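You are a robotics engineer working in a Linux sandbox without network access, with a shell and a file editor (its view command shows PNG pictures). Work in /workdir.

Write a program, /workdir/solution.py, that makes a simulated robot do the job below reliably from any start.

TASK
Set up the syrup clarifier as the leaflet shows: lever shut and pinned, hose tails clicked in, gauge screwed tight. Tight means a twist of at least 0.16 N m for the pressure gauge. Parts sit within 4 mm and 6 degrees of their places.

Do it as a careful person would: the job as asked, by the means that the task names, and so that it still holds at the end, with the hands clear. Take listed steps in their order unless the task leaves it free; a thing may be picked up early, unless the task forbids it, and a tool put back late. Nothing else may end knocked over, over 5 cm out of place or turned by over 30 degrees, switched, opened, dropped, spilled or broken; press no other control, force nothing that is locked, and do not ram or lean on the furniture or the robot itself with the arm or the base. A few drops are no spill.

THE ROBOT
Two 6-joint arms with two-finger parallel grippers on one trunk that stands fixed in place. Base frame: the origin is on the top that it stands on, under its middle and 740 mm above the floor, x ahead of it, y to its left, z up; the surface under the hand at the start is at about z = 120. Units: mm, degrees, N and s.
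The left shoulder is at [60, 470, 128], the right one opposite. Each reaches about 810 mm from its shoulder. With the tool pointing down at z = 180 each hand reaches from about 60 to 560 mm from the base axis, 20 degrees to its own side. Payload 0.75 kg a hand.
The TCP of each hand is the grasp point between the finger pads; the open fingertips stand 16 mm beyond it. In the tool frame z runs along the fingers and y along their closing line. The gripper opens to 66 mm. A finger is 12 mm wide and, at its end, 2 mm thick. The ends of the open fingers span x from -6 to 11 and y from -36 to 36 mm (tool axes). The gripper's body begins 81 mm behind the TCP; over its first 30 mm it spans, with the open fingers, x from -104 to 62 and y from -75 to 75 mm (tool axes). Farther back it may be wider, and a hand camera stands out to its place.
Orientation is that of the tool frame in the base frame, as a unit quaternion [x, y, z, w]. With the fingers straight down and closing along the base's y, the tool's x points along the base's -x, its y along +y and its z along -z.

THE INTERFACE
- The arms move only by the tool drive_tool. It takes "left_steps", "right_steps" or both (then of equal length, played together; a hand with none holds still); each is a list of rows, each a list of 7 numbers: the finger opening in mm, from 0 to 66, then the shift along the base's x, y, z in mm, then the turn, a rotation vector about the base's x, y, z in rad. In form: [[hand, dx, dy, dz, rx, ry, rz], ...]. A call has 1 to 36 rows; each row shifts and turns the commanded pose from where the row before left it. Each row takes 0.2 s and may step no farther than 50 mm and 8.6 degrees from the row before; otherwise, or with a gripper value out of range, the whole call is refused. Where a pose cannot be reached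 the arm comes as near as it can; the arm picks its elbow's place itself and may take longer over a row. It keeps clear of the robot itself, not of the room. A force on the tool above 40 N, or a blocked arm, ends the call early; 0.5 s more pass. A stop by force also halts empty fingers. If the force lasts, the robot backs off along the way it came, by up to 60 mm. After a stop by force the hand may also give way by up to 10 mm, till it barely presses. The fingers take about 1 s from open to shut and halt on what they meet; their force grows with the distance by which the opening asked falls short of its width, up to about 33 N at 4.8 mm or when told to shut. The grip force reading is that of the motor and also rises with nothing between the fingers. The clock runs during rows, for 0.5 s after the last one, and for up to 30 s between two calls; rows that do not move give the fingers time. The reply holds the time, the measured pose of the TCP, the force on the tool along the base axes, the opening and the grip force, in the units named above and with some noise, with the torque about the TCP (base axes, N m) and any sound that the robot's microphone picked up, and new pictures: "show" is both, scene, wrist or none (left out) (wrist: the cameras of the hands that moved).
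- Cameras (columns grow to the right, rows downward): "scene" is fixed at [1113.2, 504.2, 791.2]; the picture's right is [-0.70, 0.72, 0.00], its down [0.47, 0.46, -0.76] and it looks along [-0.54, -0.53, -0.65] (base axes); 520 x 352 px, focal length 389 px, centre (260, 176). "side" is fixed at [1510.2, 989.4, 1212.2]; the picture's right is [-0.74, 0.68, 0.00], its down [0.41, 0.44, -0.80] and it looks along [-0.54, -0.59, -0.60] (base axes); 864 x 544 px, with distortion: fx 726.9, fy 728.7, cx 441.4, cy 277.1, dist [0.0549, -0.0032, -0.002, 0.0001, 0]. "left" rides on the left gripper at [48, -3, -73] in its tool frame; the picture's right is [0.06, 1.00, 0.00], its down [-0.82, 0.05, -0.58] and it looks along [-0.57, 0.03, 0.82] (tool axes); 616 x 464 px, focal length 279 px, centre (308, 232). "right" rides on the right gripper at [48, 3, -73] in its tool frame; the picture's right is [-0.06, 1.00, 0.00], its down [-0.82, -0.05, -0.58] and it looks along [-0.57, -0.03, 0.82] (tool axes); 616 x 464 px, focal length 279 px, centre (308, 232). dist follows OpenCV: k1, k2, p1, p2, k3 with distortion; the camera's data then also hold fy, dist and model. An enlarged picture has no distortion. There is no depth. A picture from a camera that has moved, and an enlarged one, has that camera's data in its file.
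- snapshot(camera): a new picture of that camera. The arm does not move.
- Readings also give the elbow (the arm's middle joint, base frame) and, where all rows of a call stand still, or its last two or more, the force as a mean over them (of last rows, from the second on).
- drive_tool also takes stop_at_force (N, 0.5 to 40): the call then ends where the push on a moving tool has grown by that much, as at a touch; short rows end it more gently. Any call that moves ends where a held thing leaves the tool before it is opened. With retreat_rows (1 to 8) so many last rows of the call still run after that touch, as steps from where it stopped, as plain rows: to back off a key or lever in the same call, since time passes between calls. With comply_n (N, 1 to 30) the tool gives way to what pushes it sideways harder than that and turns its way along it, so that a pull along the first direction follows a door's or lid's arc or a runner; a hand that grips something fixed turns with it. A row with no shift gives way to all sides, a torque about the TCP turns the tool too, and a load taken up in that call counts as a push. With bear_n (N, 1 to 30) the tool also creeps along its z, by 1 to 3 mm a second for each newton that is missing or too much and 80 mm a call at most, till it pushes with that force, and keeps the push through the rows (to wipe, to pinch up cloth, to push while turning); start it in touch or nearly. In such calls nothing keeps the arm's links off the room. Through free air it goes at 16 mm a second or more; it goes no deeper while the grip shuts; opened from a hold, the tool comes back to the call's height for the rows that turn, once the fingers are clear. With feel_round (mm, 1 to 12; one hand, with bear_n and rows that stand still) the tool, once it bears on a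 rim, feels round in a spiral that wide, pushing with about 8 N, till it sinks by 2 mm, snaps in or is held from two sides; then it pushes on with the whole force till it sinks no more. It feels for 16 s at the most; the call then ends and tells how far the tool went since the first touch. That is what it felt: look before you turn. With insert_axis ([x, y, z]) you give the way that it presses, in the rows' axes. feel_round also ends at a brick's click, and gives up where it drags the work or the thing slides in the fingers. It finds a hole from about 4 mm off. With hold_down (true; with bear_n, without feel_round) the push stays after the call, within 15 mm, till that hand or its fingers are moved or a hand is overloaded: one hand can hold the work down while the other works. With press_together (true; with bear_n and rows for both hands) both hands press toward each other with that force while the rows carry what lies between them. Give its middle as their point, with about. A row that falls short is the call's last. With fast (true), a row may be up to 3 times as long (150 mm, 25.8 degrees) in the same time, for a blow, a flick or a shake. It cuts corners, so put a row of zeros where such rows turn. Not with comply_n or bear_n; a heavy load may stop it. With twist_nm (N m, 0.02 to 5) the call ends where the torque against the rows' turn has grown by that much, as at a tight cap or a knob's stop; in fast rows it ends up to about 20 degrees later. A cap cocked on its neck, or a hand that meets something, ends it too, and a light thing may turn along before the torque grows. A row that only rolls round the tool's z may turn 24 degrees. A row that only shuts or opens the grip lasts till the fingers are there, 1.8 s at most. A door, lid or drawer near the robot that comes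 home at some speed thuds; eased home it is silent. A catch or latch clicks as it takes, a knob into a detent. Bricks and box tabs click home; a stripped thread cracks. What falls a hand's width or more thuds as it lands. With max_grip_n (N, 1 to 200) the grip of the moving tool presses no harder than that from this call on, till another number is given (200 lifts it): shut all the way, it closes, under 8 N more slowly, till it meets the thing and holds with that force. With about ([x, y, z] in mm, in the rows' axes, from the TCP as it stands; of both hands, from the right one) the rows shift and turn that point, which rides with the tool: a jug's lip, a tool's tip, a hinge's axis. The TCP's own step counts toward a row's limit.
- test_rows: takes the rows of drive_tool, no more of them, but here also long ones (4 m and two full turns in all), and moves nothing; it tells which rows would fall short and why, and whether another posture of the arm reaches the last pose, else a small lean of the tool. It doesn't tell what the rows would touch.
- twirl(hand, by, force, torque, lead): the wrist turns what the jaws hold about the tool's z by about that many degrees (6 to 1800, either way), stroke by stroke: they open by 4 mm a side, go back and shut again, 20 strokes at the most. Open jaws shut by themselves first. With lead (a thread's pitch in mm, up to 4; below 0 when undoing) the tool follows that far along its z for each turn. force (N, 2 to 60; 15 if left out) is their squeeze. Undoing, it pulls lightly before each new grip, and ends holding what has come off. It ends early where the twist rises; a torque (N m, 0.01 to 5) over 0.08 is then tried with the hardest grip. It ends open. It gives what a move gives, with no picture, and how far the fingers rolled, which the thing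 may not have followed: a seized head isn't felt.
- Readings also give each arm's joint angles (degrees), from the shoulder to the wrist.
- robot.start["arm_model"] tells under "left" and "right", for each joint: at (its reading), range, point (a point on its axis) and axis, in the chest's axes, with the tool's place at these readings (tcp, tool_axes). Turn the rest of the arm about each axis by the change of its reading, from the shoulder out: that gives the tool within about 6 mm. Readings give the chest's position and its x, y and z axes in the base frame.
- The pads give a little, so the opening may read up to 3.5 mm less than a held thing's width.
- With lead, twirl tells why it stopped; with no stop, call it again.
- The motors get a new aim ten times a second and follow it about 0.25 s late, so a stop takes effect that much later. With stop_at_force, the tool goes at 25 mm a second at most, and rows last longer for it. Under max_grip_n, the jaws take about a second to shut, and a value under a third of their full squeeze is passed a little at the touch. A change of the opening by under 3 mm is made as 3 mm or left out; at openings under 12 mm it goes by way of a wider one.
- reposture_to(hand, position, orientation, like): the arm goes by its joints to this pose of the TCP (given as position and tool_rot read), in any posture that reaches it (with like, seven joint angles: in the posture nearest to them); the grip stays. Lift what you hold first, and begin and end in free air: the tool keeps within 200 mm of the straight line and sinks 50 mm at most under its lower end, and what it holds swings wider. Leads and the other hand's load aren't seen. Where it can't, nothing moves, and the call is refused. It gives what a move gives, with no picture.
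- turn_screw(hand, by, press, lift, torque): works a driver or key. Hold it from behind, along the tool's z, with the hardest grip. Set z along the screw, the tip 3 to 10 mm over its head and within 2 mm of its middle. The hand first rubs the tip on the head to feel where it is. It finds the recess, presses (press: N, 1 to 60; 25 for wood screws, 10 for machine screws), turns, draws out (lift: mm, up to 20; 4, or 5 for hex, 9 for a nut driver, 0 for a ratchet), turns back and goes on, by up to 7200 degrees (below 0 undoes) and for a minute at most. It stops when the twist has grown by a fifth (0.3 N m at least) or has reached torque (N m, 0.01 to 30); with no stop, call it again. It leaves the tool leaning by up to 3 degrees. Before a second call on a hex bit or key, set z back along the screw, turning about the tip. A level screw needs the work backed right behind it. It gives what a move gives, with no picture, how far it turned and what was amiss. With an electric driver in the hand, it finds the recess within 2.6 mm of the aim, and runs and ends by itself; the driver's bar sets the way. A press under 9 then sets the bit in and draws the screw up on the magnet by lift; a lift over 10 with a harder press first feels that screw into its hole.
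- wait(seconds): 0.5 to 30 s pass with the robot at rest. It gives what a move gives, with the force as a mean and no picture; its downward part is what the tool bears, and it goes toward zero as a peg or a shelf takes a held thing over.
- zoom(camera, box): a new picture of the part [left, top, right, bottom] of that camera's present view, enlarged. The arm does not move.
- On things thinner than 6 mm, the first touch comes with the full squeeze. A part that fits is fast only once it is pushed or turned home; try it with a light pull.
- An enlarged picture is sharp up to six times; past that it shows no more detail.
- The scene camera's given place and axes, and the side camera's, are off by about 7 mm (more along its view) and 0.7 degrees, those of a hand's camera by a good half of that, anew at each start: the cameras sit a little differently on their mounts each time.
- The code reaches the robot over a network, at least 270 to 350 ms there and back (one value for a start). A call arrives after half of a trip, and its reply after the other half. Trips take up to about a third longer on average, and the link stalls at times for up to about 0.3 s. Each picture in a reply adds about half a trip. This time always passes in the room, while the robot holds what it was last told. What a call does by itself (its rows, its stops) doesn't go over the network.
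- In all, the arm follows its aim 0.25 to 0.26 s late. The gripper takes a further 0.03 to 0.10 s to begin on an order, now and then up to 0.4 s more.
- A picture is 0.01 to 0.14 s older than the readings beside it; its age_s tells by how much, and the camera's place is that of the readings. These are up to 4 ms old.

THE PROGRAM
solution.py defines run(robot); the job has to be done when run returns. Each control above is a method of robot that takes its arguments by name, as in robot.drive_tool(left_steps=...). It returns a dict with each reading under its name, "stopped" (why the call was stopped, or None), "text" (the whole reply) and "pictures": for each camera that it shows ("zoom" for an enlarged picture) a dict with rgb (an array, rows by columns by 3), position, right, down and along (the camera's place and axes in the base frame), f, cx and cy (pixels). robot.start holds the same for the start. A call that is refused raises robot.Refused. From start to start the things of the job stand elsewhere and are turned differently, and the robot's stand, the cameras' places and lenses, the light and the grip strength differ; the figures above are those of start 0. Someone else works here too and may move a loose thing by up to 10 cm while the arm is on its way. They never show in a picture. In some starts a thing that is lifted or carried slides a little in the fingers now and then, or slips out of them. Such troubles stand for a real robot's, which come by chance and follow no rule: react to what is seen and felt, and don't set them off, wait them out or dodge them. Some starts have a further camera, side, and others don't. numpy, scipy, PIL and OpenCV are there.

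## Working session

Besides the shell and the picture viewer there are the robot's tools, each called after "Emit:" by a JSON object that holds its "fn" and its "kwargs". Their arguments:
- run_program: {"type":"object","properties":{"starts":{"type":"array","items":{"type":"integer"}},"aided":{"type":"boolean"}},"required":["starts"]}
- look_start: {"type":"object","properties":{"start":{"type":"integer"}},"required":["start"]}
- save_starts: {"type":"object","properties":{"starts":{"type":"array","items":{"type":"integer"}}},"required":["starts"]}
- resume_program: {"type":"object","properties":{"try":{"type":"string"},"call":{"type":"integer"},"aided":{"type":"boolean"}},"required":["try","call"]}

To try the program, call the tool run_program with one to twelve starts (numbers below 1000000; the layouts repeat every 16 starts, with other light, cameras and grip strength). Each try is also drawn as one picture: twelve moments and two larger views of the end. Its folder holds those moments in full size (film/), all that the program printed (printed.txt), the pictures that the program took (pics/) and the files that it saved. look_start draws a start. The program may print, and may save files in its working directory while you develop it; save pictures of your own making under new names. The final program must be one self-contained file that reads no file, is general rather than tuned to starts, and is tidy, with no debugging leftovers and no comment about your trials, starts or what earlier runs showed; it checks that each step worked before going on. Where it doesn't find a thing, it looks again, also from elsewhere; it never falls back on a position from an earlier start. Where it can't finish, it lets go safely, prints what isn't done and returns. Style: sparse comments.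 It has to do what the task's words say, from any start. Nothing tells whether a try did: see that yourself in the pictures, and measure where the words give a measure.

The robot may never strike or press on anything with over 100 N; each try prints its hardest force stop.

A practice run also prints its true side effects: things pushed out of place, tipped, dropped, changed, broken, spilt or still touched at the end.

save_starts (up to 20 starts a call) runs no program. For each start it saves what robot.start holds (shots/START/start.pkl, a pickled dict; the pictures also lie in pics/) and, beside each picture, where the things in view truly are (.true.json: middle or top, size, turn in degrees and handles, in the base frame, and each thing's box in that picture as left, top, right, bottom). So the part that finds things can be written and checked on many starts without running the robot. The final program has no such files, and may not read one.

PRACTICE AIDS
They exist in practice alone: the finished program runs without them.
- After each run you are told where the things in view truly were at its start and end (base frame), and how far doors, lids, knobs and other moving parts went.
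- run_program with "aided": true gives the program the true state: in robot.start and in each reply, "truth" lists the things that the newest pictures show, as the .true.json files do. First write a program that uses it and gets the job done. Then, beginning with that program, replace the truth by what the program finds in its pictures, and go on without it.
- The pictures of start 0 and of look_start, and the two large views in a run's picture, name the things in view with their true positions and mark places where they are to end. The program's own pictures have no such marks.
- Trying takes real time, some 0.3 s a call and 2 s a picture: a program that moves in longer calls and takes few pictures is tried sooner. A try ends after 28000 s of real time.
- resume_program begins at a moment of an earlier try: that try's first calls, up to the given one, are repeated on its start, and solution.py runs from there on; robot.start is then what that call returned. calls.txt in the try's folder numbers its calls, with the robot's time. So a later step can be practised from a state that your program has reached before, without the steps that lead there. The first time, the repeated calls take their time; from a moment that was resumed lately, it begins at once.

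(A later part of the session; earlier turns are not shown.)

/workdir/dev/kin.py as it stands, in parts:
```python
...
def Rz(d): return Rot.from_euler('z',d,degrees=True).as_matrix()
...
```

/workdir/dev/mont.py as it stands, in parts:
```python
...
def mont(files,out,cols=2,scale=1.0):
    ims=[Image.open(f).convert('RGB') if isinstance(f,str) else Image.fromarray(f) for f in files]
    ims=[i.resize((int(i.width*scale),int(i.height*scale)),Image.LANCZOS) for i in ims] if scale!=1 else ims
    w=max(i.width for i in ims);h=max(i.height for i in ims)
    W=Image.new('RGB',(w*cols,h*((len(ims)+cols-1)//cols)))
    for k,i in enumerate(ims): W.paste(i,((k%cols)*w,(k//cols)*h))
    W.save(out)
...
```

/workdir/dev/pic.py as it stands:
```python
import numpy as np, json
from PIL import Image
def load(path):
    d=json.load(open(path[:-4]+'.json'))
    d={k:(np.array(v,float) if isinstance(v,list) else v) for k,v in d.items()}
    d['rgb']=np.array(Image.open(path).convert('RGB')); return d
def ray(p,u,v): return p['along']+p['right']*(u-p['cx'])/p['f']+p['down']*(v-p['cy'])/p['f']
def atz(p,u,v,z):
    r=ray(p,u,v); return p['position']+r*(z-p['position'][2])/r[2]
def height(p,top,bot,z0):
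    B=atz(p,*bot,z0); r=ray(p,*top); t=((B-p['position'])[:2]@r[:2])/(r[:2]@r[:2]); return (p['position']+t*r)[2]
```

```bash
cd /workdir; cat > dev/geo.py <<'EOF'
import numpy as np, cv2
from scipy.spatial.transform import Rotation as Rot
from kin import Rx,Ry,Rz
def pose(p=(0,0,0),R=None):
    T=np.eye(4); T[:3,3]=p
    if R is not None: T[:3,:3]=R
    return T
def inv(T): return pose(-T[:3,:3].T@T[:3,3],T[:3,:3].T)
def app(T,P): return np.asarray(P,float)@T[:3,:3].T+T[:3,3]
def twist(x): return pose(x[:3],Rot.from_rotvec(x[3:]).as_matrix())
def untwist(T): return np.r_[T[:3,3],Rot.from_matrix(T[:3,:3]).as_rotvec()]
ALONG_X=pose(R=np.array([[0,0,1.],[1,0,0],[0,1,0]]))
def prism(poly,z0,z1,tag='',T=None,round_=False,solid=True,top=1.0):
    return dict(poly=np.array(poly,float),z=(z0,z1),tag=tag,T=np.eye(4) if T is None else T,round=round_,solid=solid,top=top)
def box(x0,x1,y0,y1,z0,z1,tag='',T=None):
    return prism([(x0,y0),(x1,y0),(x1,y1),(x0,y1)],z0,z1,tag,T)
def cyl(x,y,r,z0,z1,tag='',T=None,solid=True,r1=None):
    a=np.arange(24)*np.pi/12
    return prism(np.c_[np.cos(a),np.sin(a)]*r,z0,z1,tag,(np.eye(4) if T is None else T)@pose((x,y,0)),True,solid,1 if r1 is None else r1/r)
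class Model:
    def __init__(s,pieces,step=2.5,like=None):
        s.pieces=pieces; E=[];planes=[]
        for k,p in enumerate(pieces):
            n=len(p['poly']); z0,z1=p['z']; T=p['T']
            lo=app(T,np.c_[p['poly'],np.full(n,z0)]); hi=app(T,np.c_[p['poly']*p['top'],np.full(n,z1)])
            lo2,hi2=np.roll(lo,-1,0),np.roll(hi,-1,0)
            N=np.cross(lo2-lo,hi-lo); N/=np.linalg.norm(N,axis=1)[:,None]
            up=np.tile(T[:3,2],(n,1)); f=np.zeros((n,1))
            E.append(np.c_[hi,hi2,N,up,f,f+k])
            if p['solid']:
                E+=[np.c_[lo,lo2,N,-up,f,f+k],np.c_[lo,hi,N,np.roll(N,1,0),f+p['round'],f+k]]
                st=2 if p['round'] else 1
                M=np.cross(np.roll(lo,-st,0)-lo,hi-lo)[::st]; M/=np.linalg.norm(M,axis=1)[:,None]
                pl=np.r_[np.c_[M,(M*lo[::st]).sum(1)],[[*up[0],up[0]@hi[0]],[*-up[0],-up[0]@lo[0]]]]
                planes.append(pl[np.arange(14)%len(pl)])
        E=np.concatenate(E); s.planes=np.array(planes)
        d=E[:,3:6]-E[:,:3]; L=np.linalg.norm(d,axis=1)
        if like is None:
            cnt=np.maximum(1,np.round(L/step)).astype(int)
            s.idx=np.repeat(np.arange(len(E)),cnt); s.frac=np.concatenate([(np.arange(c)+.5)/c for c in cnt])
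            P=E[s.idx,:3]+d[s.idx]*s.frac[:,None]; a,b=E[s.idx,6:9],E[s.idx,9:12]
            i1,i2,i3=s.inside(P+.4*(a-b)),s.inside(P+.4*(b-a)),s.inside(P+.4*(a+b))
            hole=~np.array([p['solid'] for p in pieces])[E[s.idx,13].astype(int)]
            keep=np.where(E[s.idx,12]>0,~i3,(~i1&~i2)|((i1^i2)&i3))|hole
            s.idx,s.frac=s.idx[keep],s.frac[keep]
        else: s.idx,s.frac=like.idx,like.frac
        s.pts=E[s.idx,:3]+d[s.idx]*s.frac[:,None]; s.tan=(d/L[:,None])[s.idx]
        s.n1,s.n2,s.smooth=E[s.idx,6:9],E[s.idx,9:12],E[s.idx,12]>0
        s.tag=np.array([p['tag'] for p in pieces])[E[s.idx,13].astype(int)]
    def inside(s,P,m=0.):
        return ((P@s.planes[...,:3].reshape(-1,3).T).reshape(len(P),-1,14)<s.planes[...,3]+m).all(2).any(1)
    def hides(s,c,P,m=-.4):
        n=s.planes[...,:3].reshape(-1,3).astype(np.float32)
        num=(s.planes[...,3].ravel()+m-n@c).astype(np.float32); den=(P-c).astype(np.float32)@n.T
        den[np.abs(den)<1e-6]=1e-6
        t=(num/den).reshape(len(P),-1,14); neg=(den<0).reshape(t.shape)
        t0=np.where(neg,t,0).max(2); t1=np.where(neg,1,t).min(2)
        return (t0<np.minimum(t1,1)).any(1)
    def visible(s,c):
        v=c-s.pts; f1=(v*s.n1).sum(1)>0; f2=(v*s.n2).sum(1)>0
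        i=np.flatnonzero(np.where(s.smooth,f1^f2,f1|f2))
        return i[~s.hides(c,s.pts[i])]
def campose(p):
    return pose(p['position'],Rot.from_matrix(np.stack([p['right'],p['down'],p['along']],1)).as_matrix())
def project(p,X):
    return X[...,:2]/X[...,2:]*p['f']+[p['cx']-.5,p['cy']-.5]
def samples(p,m,T,mask=None):
    i=m.visible(inv(T)[:3,3]); X=app(T,m.pts[i]); ok=X[:,2]>10; i,X=i[ok],X[ok]
    u=project(p,X); t=project(p,X+m.tan[i]@T[:3,:3].T*.1)-u
    L=np.linalg.norm(t,axis=1); t/=L[:,None]+1e-9
    H,W=p['rgb'].shape[:2]
    ok=(u[:,0]>3)&(u[:,0]<W-4)&(u[:,1]>3)&(u[:,1]<H-4)&(L*X[:,2]/p['f']>.02)
    if mask is not None:
        k=np.clip(u.round().astype(int),0,[W-1,H-1]); ok&=~mask[k[:,1],k[:,0]]
    return i[ok],u[ok],np.c_[-t[ok,1],t[ok,0]]
def profiles(img,u,n,r,spread=1.5):
    s=np.arange(-r-1,r+1.01,.5 if r<8 else 1.); t=np.c_[n[:,1],-n[:,0]]; out=0
    for k in (-spread,0,spread):
        G=(u[:,None]+n[:,None]*s[:,None]+t[:,None]*k).astype(np.float32)
        out=out+cv2.remap(img,G[...,0],G[...,1],cv2.INTER_LINEAR,borderMode=cv2.BORDER_REPLICATE)
    k=2 if r<8 else 1
    return s[k:-k],(out[:,2*k:]-out[:,:-2*k])/3
def prep(p):
    if 'img' not in p: p['img']=cv2.GaussianBlur(p['rgb'].astype(np.float32),(0,0),.7)
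    return p['img']
def edges(p,u,n,r):
    s,g=profiles(prep(p),u,n,r); g=np.linalg.norm(g,axis=2)
    pk=np.zeros_like(g,bool); pk[:,1:-1]=(g[:,1:-1]>=g[:,:-2])&(g[:,1:-1]>g[:,2:])
    sc=np.where(pk&(g>10),g/(g+25)*np.exp(-.5*(s/(.6*r))**2),0)
    j=np.clip(sc.argmax(1),1,len(s)-2); k=np.arange(len(u))
    a,b,c=g[k,j-1],g[k,j],g[k,j+1]
    d=s[j]+(s[1]-s[0])*np.clip(.5*(a-c)/np.minimum(a-2*b+c,-1e-6),-.5,.5)
    return d,np.where(sc[k,j]>0,b/(b+25),0)
def jac(p,X,n):
    g=np.c_[n,-(n*X[:,:2]).sum(1)/X[:,2]]*p['f']/X[:,2:]
    return g
def coarse(p,m,T,mask,R=40,rots=(-4,-2,0,2,4),scales=(.95,1,1.05)):
    i,u,n=samples(p,m,T,mask); k=np.random.RandomState(0).permutation(len(i))[:500]; i,u,n=i[k],u[k],n[k]
    img=prep(p); gx=cv2.Sobel(img,cv2.CV_32F,1,0)/4; gy=cv2.Sobel(img,cv2.CV_32F,0,1)/4
    a,b,c=(gx*gx).sum(2),(gy*gy).sum(2),(gx*gy).sum(2); mag=np.sqrt(a+b); th=.5*np.arctan2(2*c,a-b)
    w=mag/(mag+25); 
    if mask is not None: w[mask]=0
    maps=[]
    for o in range(12):
        e=w*np.cos(th-o*np.pi/12)**16
        e=cv2.GaussianBlur(cv2.dilate(e.astype(np.float32),np.ones((3,3))),(0,0),1.2)
        maps.append(np.pad(e-cv2.GaussianBlur(e,(0,0),8)*.7,R+60))
    o=np.round(np.arctan2(n[:,1],n[:,0])/(np.pi/12)).astype(int)%12; c0=u.mean(0); best=(-1e9,)
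    for a in rots:
        for sc in scales:
            v=(u-c0)@Rz(a)[:2,:2].T*sc+c0; q=v.round().astype(int)+60; S=0
            for (x,y),oo in zip(q,o): S=S+maps[oo][y:y+2*R+1,x:x+2*R+1]
            y,x=np.unravel_index(S.argmax(),S.shape)
            if S[y,x]>best[0]: best=S[y,x],v+[x-R,y-R]
    for _ in range(4):
        X=app(T,m.pts[i]); r=best[1]-project(p,X); J=[];cen=X.mean(0)
        for e in np.eye(2):
            g=jac(p,X,np.tile(e,(len(X),1))); J.append(np.c_[g,np.cross(X,g)])
        J=np.concatenate(J); x=np.linalg.solve(J.T@J/len(J)+np.diag([1/8**2]*3+[1/.06**2]*3)*4,J.T@r.T.ravel()/len(J))
        T=twist(x)@T
    return T
def refine(p,m,T,mask=None,rs=(10,8,6,4,3,3)):
    for r in rs:
        i,u,n=samples(p,m,T,mask); d,w=edges(p,u,n,r); X=app(T,m.pts[i]); g=jac(p,X,n); J=np.c_[g,np.cross(X,g)]; x=np.zeros(6)
        for _ in range(5):
            W=w/(1+((d-J@x)/(r*.25))**2)**2
            x=np.linalg.solve(J.T@(J*W[:,None])+np.diag([1/8**2]*3+[1/.06**2]*3)*r,J.T@(W*d))
        T=twist(x)@T
    return T,np.mean((np.abs(d-J@x)<1)&(w>0))
def draw(p,items,mask=None,k=2):
    im=cv2.resize(p['rgb'],None,fx=k,fy=k,interpolation=cv2.INTER_CUBIC)
    for m,T in items:
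        i,u,n=samples(p,m,T,mask)
        for a,b in zip(u,n):
            a=(a+.5)*k-.5; t=np.array([b[1],-b[0]])*1.2
            cv2.line(im,tuple(((a-t)*16).astype(int)),tuple(((a+t)*16).astype(int)),(255,0,255),1,cv2.LINE_AA,4)
    return im
EOF
cat > dev/models0.py <<'EOF'
from geo import *
PRESS=dict(bz=4,hx0=-51,hx1=-23,hy=67,yc=10.5,hz=132,sx=-37,sy=49,sr=9.5,sh=5,sz=142,px=-83,pr=8,ph=4,pz=132,qx=-101,qy=16,qz0=102,qz1=122,
 wx0=111,wx1=118,wy=67,wz=116,ry0=53,ry1=61,rz0=96,rz1=104,kx=73,ky0=-38,ky1=24,kz0=118,kz1=126,cx=81,cy=10.5,hole=35,hr=3.6,
 lz0=127,lz1=135,lw=8,l0=-6,l1=88,la=30,nx=80,nr=10,nz=170,postr=5,camr=22,came=8,cama=0,cz0=65,cz1=85,
 gx0=54,gx1=59,gy0=-38,gyb=72,gyb1=77,gz=9,gt=18,lx0=-113,lx1=-25,ly0=-81,ly1=-66,kx1=118)
def press(d):
    globals().update(d)
    L=pose((cx,cy,0),Rz(la))
    return [box(-119,119,-87.5,87.5,0,bz),box(hx0,hx1,yc-hy,yc+hy,bz,hz),
      cyl(sx,yc-sy,sr,hz,sz,'red'),cyl(sx,yc+sy,sr,hz,sz,'blue'),cyl(sx,yc-sy,sh,hz,sz,'red',solid=False),cyl(sx,yc+sy,sh,hz,sz,'blue',solid=False),
      box(qx,hx0,yc-qy,yc+qy,qz0,qz1),cyl(px,yc,pr,qz1,pz,'brass'),cyl(px,yc,ph,qz1,pz,'brass',solid=False),
      box(wx0,wx1,yc-wy,yc+wy,bz,wz),box(hx1,wx0,yc+ry0,yc+ry1,rz0,rz1),box(hx1,wx0,yc-ry1,yc-ry0,rz0,rz1),
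      box(kx,kx1,ky0,ky1,kz0,kz1),cyl(cx,cy-hole,hr,kz0,kz1,solid=False),
      box(l0,l1,-lw,lw,lz0,lz1,'red',L),cyl(hole,0,hr,lz0,lz1,'red',L,solid=False),cyl(nx,0,nr,lz1,nz,'black',L),
      cyl(cx,cy,postr,bz,cz0),cyl(cx,cy,postr*.8,cz1,kz0),cyl(came,cama,camr,cz0,cz1,'brass',L),
      prism([(gx1,gy0),(gx1,gyb),(gx0,gyb),(gx0,gy0+gt),(gx1-1,gy0)],bz,gz),box(hx1,gx1,gyb,gyb1,bz,gz),box(lx0,lx1,ly0,ly1,bz,bz+.45)]
EOF
cat > dev/t1.py <<'EOF'
from pic import *; from models0 import *; from mont import mont
import glob
D='runs/007_start0/pics/'
def fmask(h):
    ims=np.array([load(f)['rgb'].max(2) for f in glob.glob(D+'*_%s.png'%h)])
    m=(np.sort(ims,0)[-2]<100).astype(np.uint8); m=cv2.morphologyEx(m,cv2.MORPH_OPEN,np.ones((5,5)))
    return cv2.dilate(m,np.ones((9,9)))>0
M={h:fmask(h) for h in ('left','right')}
def maskfor(p,h):
    k=279.2/p['f']; A=np.array([[k,0,308-p['cx']*k],[0,k,232-p['cy']*k]])
    return cv2.warpAffine(M[h].astype(np.uint8),A,(616,464),flags=cv2.INTER_NEAREST|cv2.WARP_INVERSE_MAP)>0
if __name__=='__main__':
    m=Model(press(PRESS)); print(len(m.pts)); out=[]
    for f in ('003_left','007_left','053_right','057_right'):
        p=load(D+f+'.png'); mask=maskfor(p,f[4:])
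        T0=inv(campose(p))@pose((540,5,0),Rz(90))
        T=coarse(p,m,T0,mask); T,q=refine(p,m,T,mask); print(f,q,untwist(T@inv(T0))*[1,1,1,57,57,57])
        out.append(draw(p,[(m,T)],mask,k=2)[:700,200:1000])
    mont(out,'pics/m.png',2)
EOF
cd /workdir; PYTHONPATH=dev python3 dev/t1.py
```

```text
Traceback (most recent call last):
  File "/workdir/dev/t1.py", line 1, in <module>
    from pic import *; from models0 import *; from mont import mont
                       ^^^^^^^^^^^^^^^^^^^^^
  File "/workdir/dev/models0.py", line 1, in <module>
    from geo import *
  File "/workdir/dev/geo.py", line 1, in <module>
    import numpy as np, cv2
ModuleNotFoundError: No module named 'cv2'
```

View /workdir/pics/m.png

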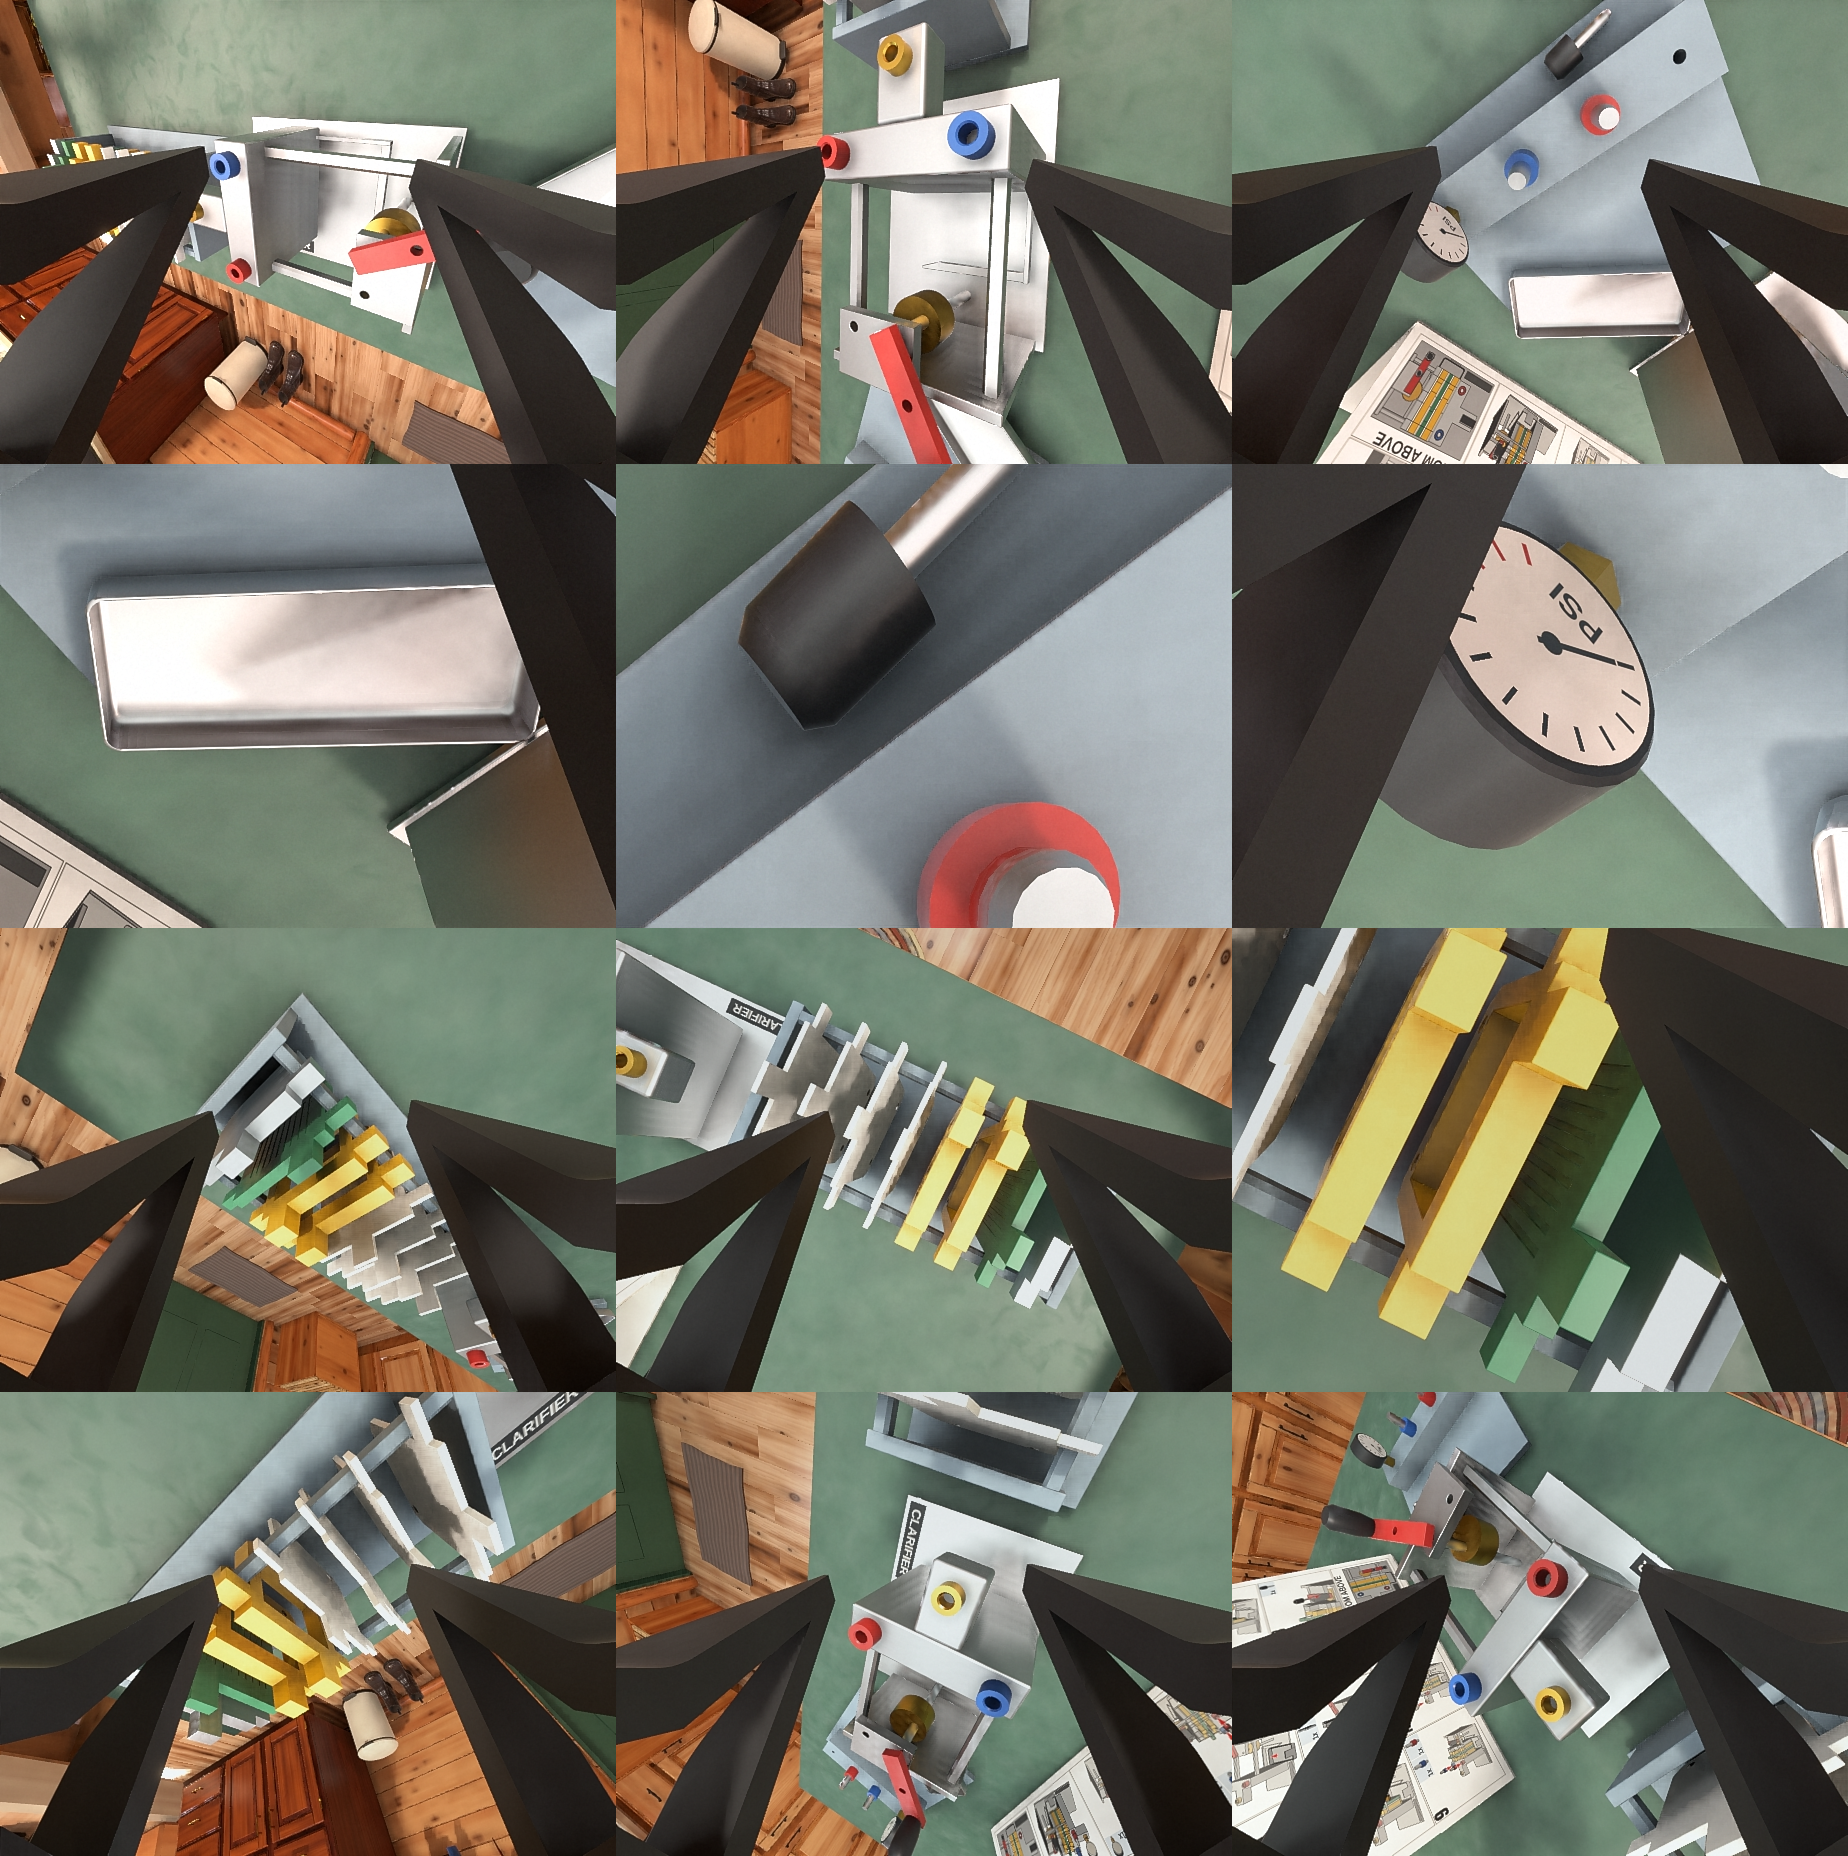

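```bash
cd /workdir; python3 dev/t1.py
```

```text
5248
003_left 0.5837903717245582 [ -2.6811416  -11.16376135  -7.61910198  -0.60249446   3.01510897
   0.42835802]
007_left 0.48829613500272184 [ 6.79694928 -6.94705037 -7.38208541 -0.60444416 -0.79599113 -0.32088284]
053_right 0.5359815774323546 [ 2.20786505 -7.96873406 -7.71082762 -3.17233463  0.6418146  -2.58732044]
057_right 0.5251270468661773 [  0.80580133   3.04056921 -13.96587919   1.38142678  -0.2274865
  -3.96739094]
```

View /workdir/pics/m.png

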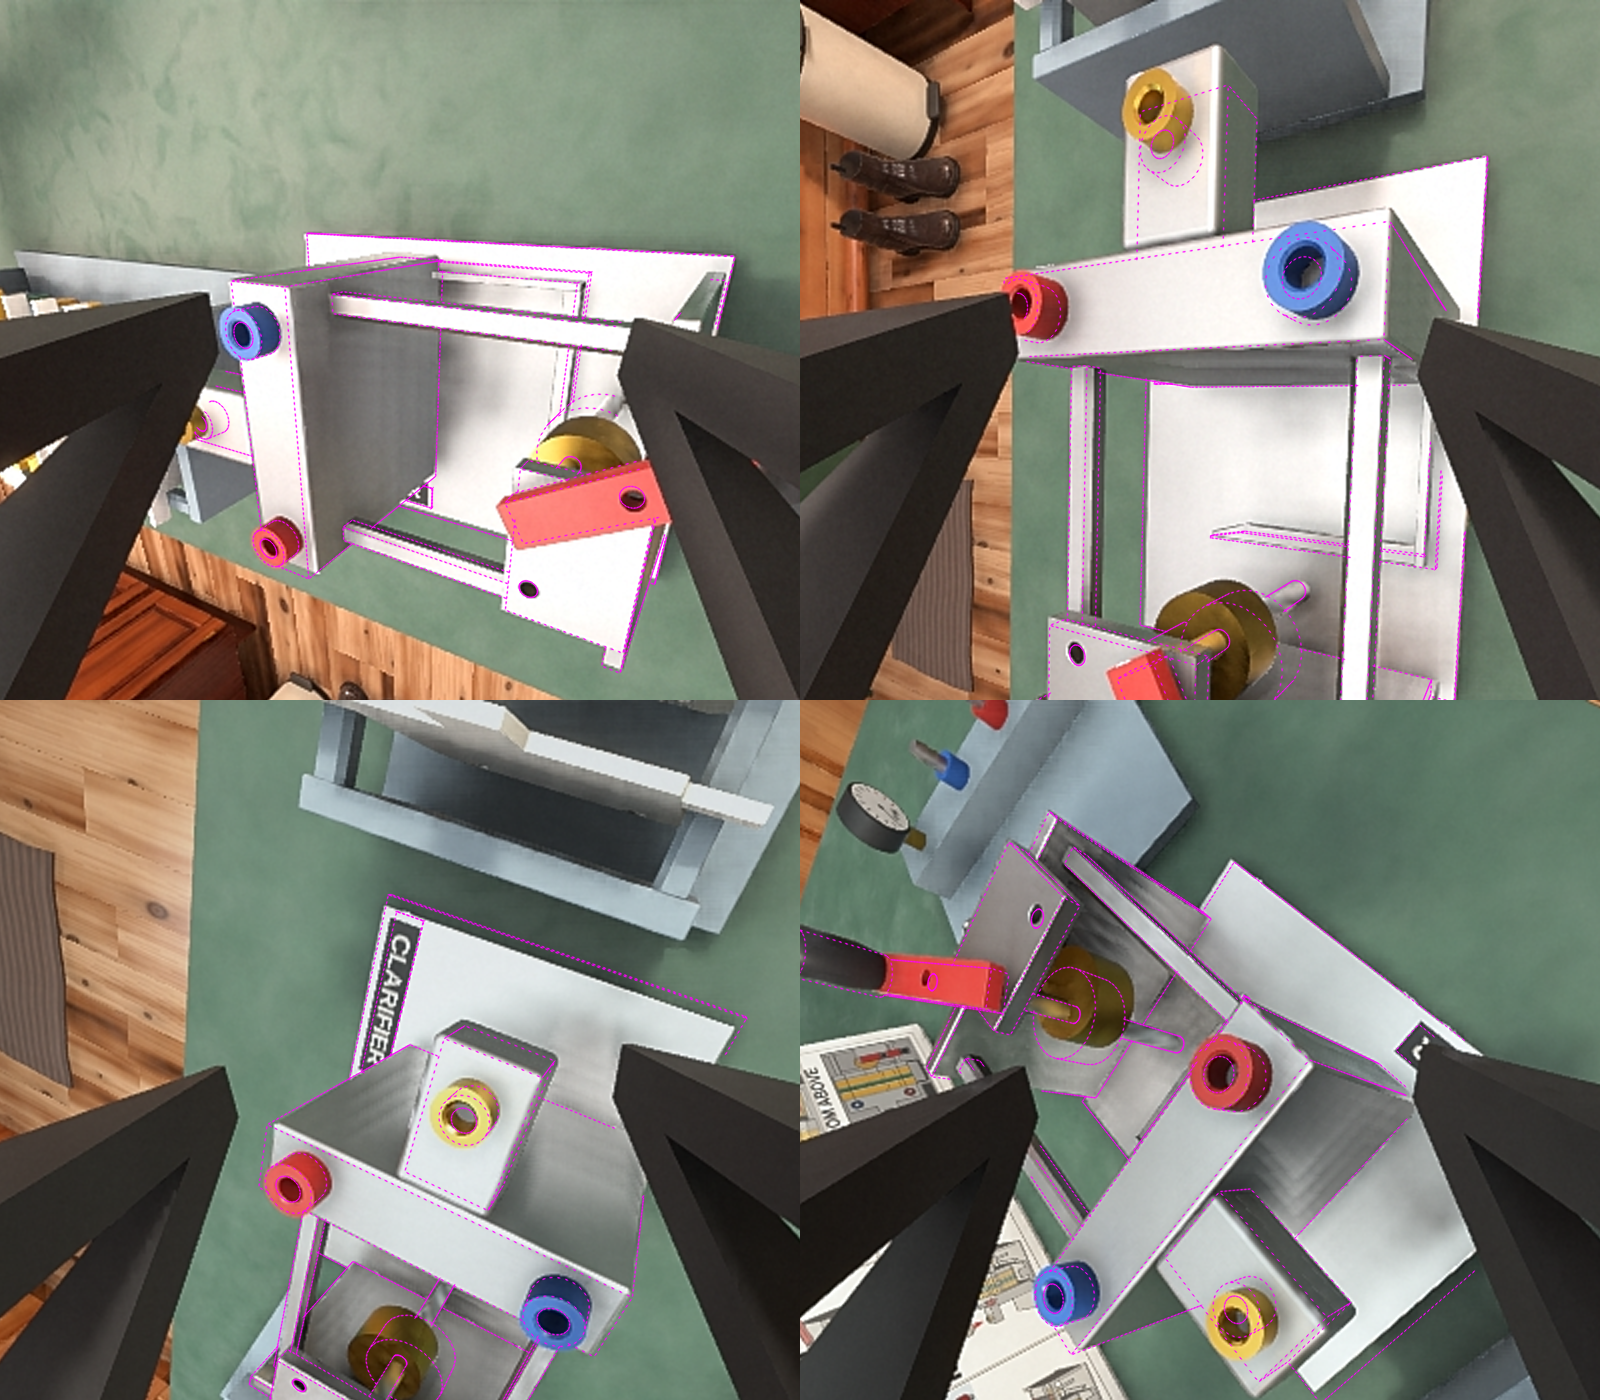

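```bash
cd /workdir; cat > dev/ba.py <<'EOF'
from geo import *
def bundle(build,d,free,views,rs=(8,6,5,4,3,3,2,2),prior=3.0,step=2.5):
    """views: list of dict(p,T,mask); T refined in place"""
    d=dict(d); d0=dict(d)
    for r in rs:
        m=Model(build(d),step); D=[]
        for k in free:
            D.append((Model(build({**d,k:d[k]+.01}),step,like=m).pts-m.pts)/.01)
        D=np.array(D); Js=[];ds=[];ws=[];K=len(free);N=K+6*len(views)
        for vi,v in enumerate(views):
            p,T=v['p'],v['T']; i,u,n=samples(p,m,T,v.get('mask')); X=app(T,m.pts[i])
            sc=max(1,np.sqrt(p['f']/np.median(X[:,2])/1.5))
            dd,w=edges(p,u,n,int(round(r*sc))); g=jac(p,X,n); J=np.zeros((len(i),N)); c=T[:3,3]
            J[:,:K]=np.einsum('kij,ij->ik',D[:,i],g@T[:3,:3]); J[:,K+6*vi:K+6*vi+6]=np.c_[g,np.cross(X-c,g)]
            Js.append(J/sc);ds.append(dd/sc);ws.append(w)
        J=np.concatenate(Js);dd=np.concatenate(ds);w=np.concatenate(ws);x=np.zeros(N)
        P=np.r_[np.full(K,1/prior**2),np.tile([1e-2]*3+[100]*3,len(views))]
        for _ in range(6):
            W=w/(1+((dd-J@x)/(r*.3))**2)**2
            H=J.T@(J*W[:,None])+np.diag(P*r); x=np.linalg.solve(H,J.T@(W*dd))
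        for k,e in zip(free,x): d[k]+=e
        for vi,v in enumerate(views):
            c=v['T'][:3,3]; v['T']=pose(c)@twist(x[K+6*vi:K+6*vi+6])@pose(-c)@v['T']
        print('r',r,'inl',np.mean((np.abs(dd-J@x)<1)&(w>0)).round(3),end='; ')
    s=np.sqrt(np.diag(np.linalg.inv(H)))
    print(); print(', '.join('%s=%.1f%s'%(k,d[k],'?' if s[i]>.4 else '') for i,k in enumerate(free)))
    return d
EOF
cat > dev/t2.py <<'EOF'
from t1 import *; from ba import bundle
import pickle
d=dict(PRESS); d.update(qz0=110,qz1=132,pz=142,px=-80,qx=-96,cz0=72,cz1=94,came=-0,cama=0,hx0=-48,hx1=-23,gx0=50,gx1=55,gyb=68,gyb1=72,bx0=-116)
def build(d):
    P=press(d); P[0]=box(d['bx0'],d['bx0']+238,d['by0'],d['by0']+175,0,d['bz']); return P
d['by0']=-87.5
m=Model(build(d)); V=[]
for f,h in [('003_left','left'),('007_left','left'),('053_right','right'),('057_right','right'),('011_left','left'),('014_left','left'),('019_left','left')]:
    p=load(D+f+'.png'); mask=maskfor(p,h)
    T=coarse(p,m,inv(campose(p))@pose((540,5,0),Rz(90)),mask); T,q=refine(p,m,T,mask); print(f,q.round(2))
    V.append(dict(p=p,T=T,mask=mask,n=f))
    p=load(D+'%03d_zoom.png'%(int(f[:3])+1)); V.append(dict(p=p,T=T.copy(),mask=maskfor(p,h),n=f+'z'))
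for f,T0 in [(D+'060_zoom.png',pose((540,7,0),Rz(91))),(D+'062_zoom.png',pose((540,7,0),Rz(91))),('runs/004_start3/pics/005_zoom.png',pose((540,-102,0),Rz(85)))]:
    p=load(f); T=coarse(p,m,inv(campose(p))@T0,None,R=90,rots=(0,),scales=(1,)); T,q=refine(p,m,T); print(f,q.round(2)); V.append(dict(p=p,T=T,n=f))
free=[k for k in d if k not in('hx1','yc','sz')]
d=bundle(build,d,free,V,rs=(10,8,8,6,6,5,4,3,3,2,2))
pickle.dump((d,[(v['n'],v['T']) for v in V]),open('dev/press_fit.pkl','wb'))
m=Model(build(d))
mont([draw(V[i]['p'],[(m,V[i]['T'])],V[i].get('mask'),k=1.3) for i in (1,3,7,16)],'pics/m.png',2)
EOF
time python3 dev/t2.py
```

```text
003_left 0.58
007_left 0.5
053_right 0.55
057_right 0.52
011_left 0.6
014_left 0.54
019_left 0.6
runs/007_start0/pics/060_zoom.png 0.37
runs/007_start0/pics/062_zoom.png 0.52
runs/004_start3/pics/005_zoom.png 0.3
r 10 inl 0.617; r 8 inl 0.767; r 8 inl 0.781; r 6 inl 0.799; r 6 inl 0.799; r 5 inl 0.805; r 4 inl 0.802; r 3 inl 0.805; r 3 inl 0.804; r 2 inl 0.805; r 2 inl 0.802; 
bz=5.1, hx0=-54.9, hy=68.0, hz=129.3, sx=-39.4, sy=50.3, sr=10.5, sh=5.1, px=-86.2, pr=8.0, ph=4.6, pz=140.7, qx=-100.0, qy=16.6, qz0=103.2, qz1=129.0, wx0=111.8, wx1=119.5, wy=68.1, wz=117.1, ry0=54.3, ry1=61.8, rz0=101.3, rz1=106.8, kx=71.3, ky0=-39.7, ky1=24.5, kz0=118.2, kz1=127.7, cx=81.7, cy=10.5, hole=36.2, hr=3.7, lz0=131.3, lz1=139.0, lw=9.0, l0=-8.9, l1=88.6, la=30.0, nx=79.7, nr=10.9, nz=172.3, postr=5.1, camr=22.1, came=0.0, cama=-8.0, cz0=67.6, cz1=91.6, gx0=50.7, gx1=58.3, gy0=-40.2, gyb=69.7, gyb1=69.0, gz=10.2, gt=16.0?, lx0=-113.2, lx1=-28.1, ly0=-85.0, ly1=-67.3, kx1=119.4, bx0=-117.6, by0=-89.5
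real	0m12.824s
user	0m20.110s
sys	0m0.503s
```

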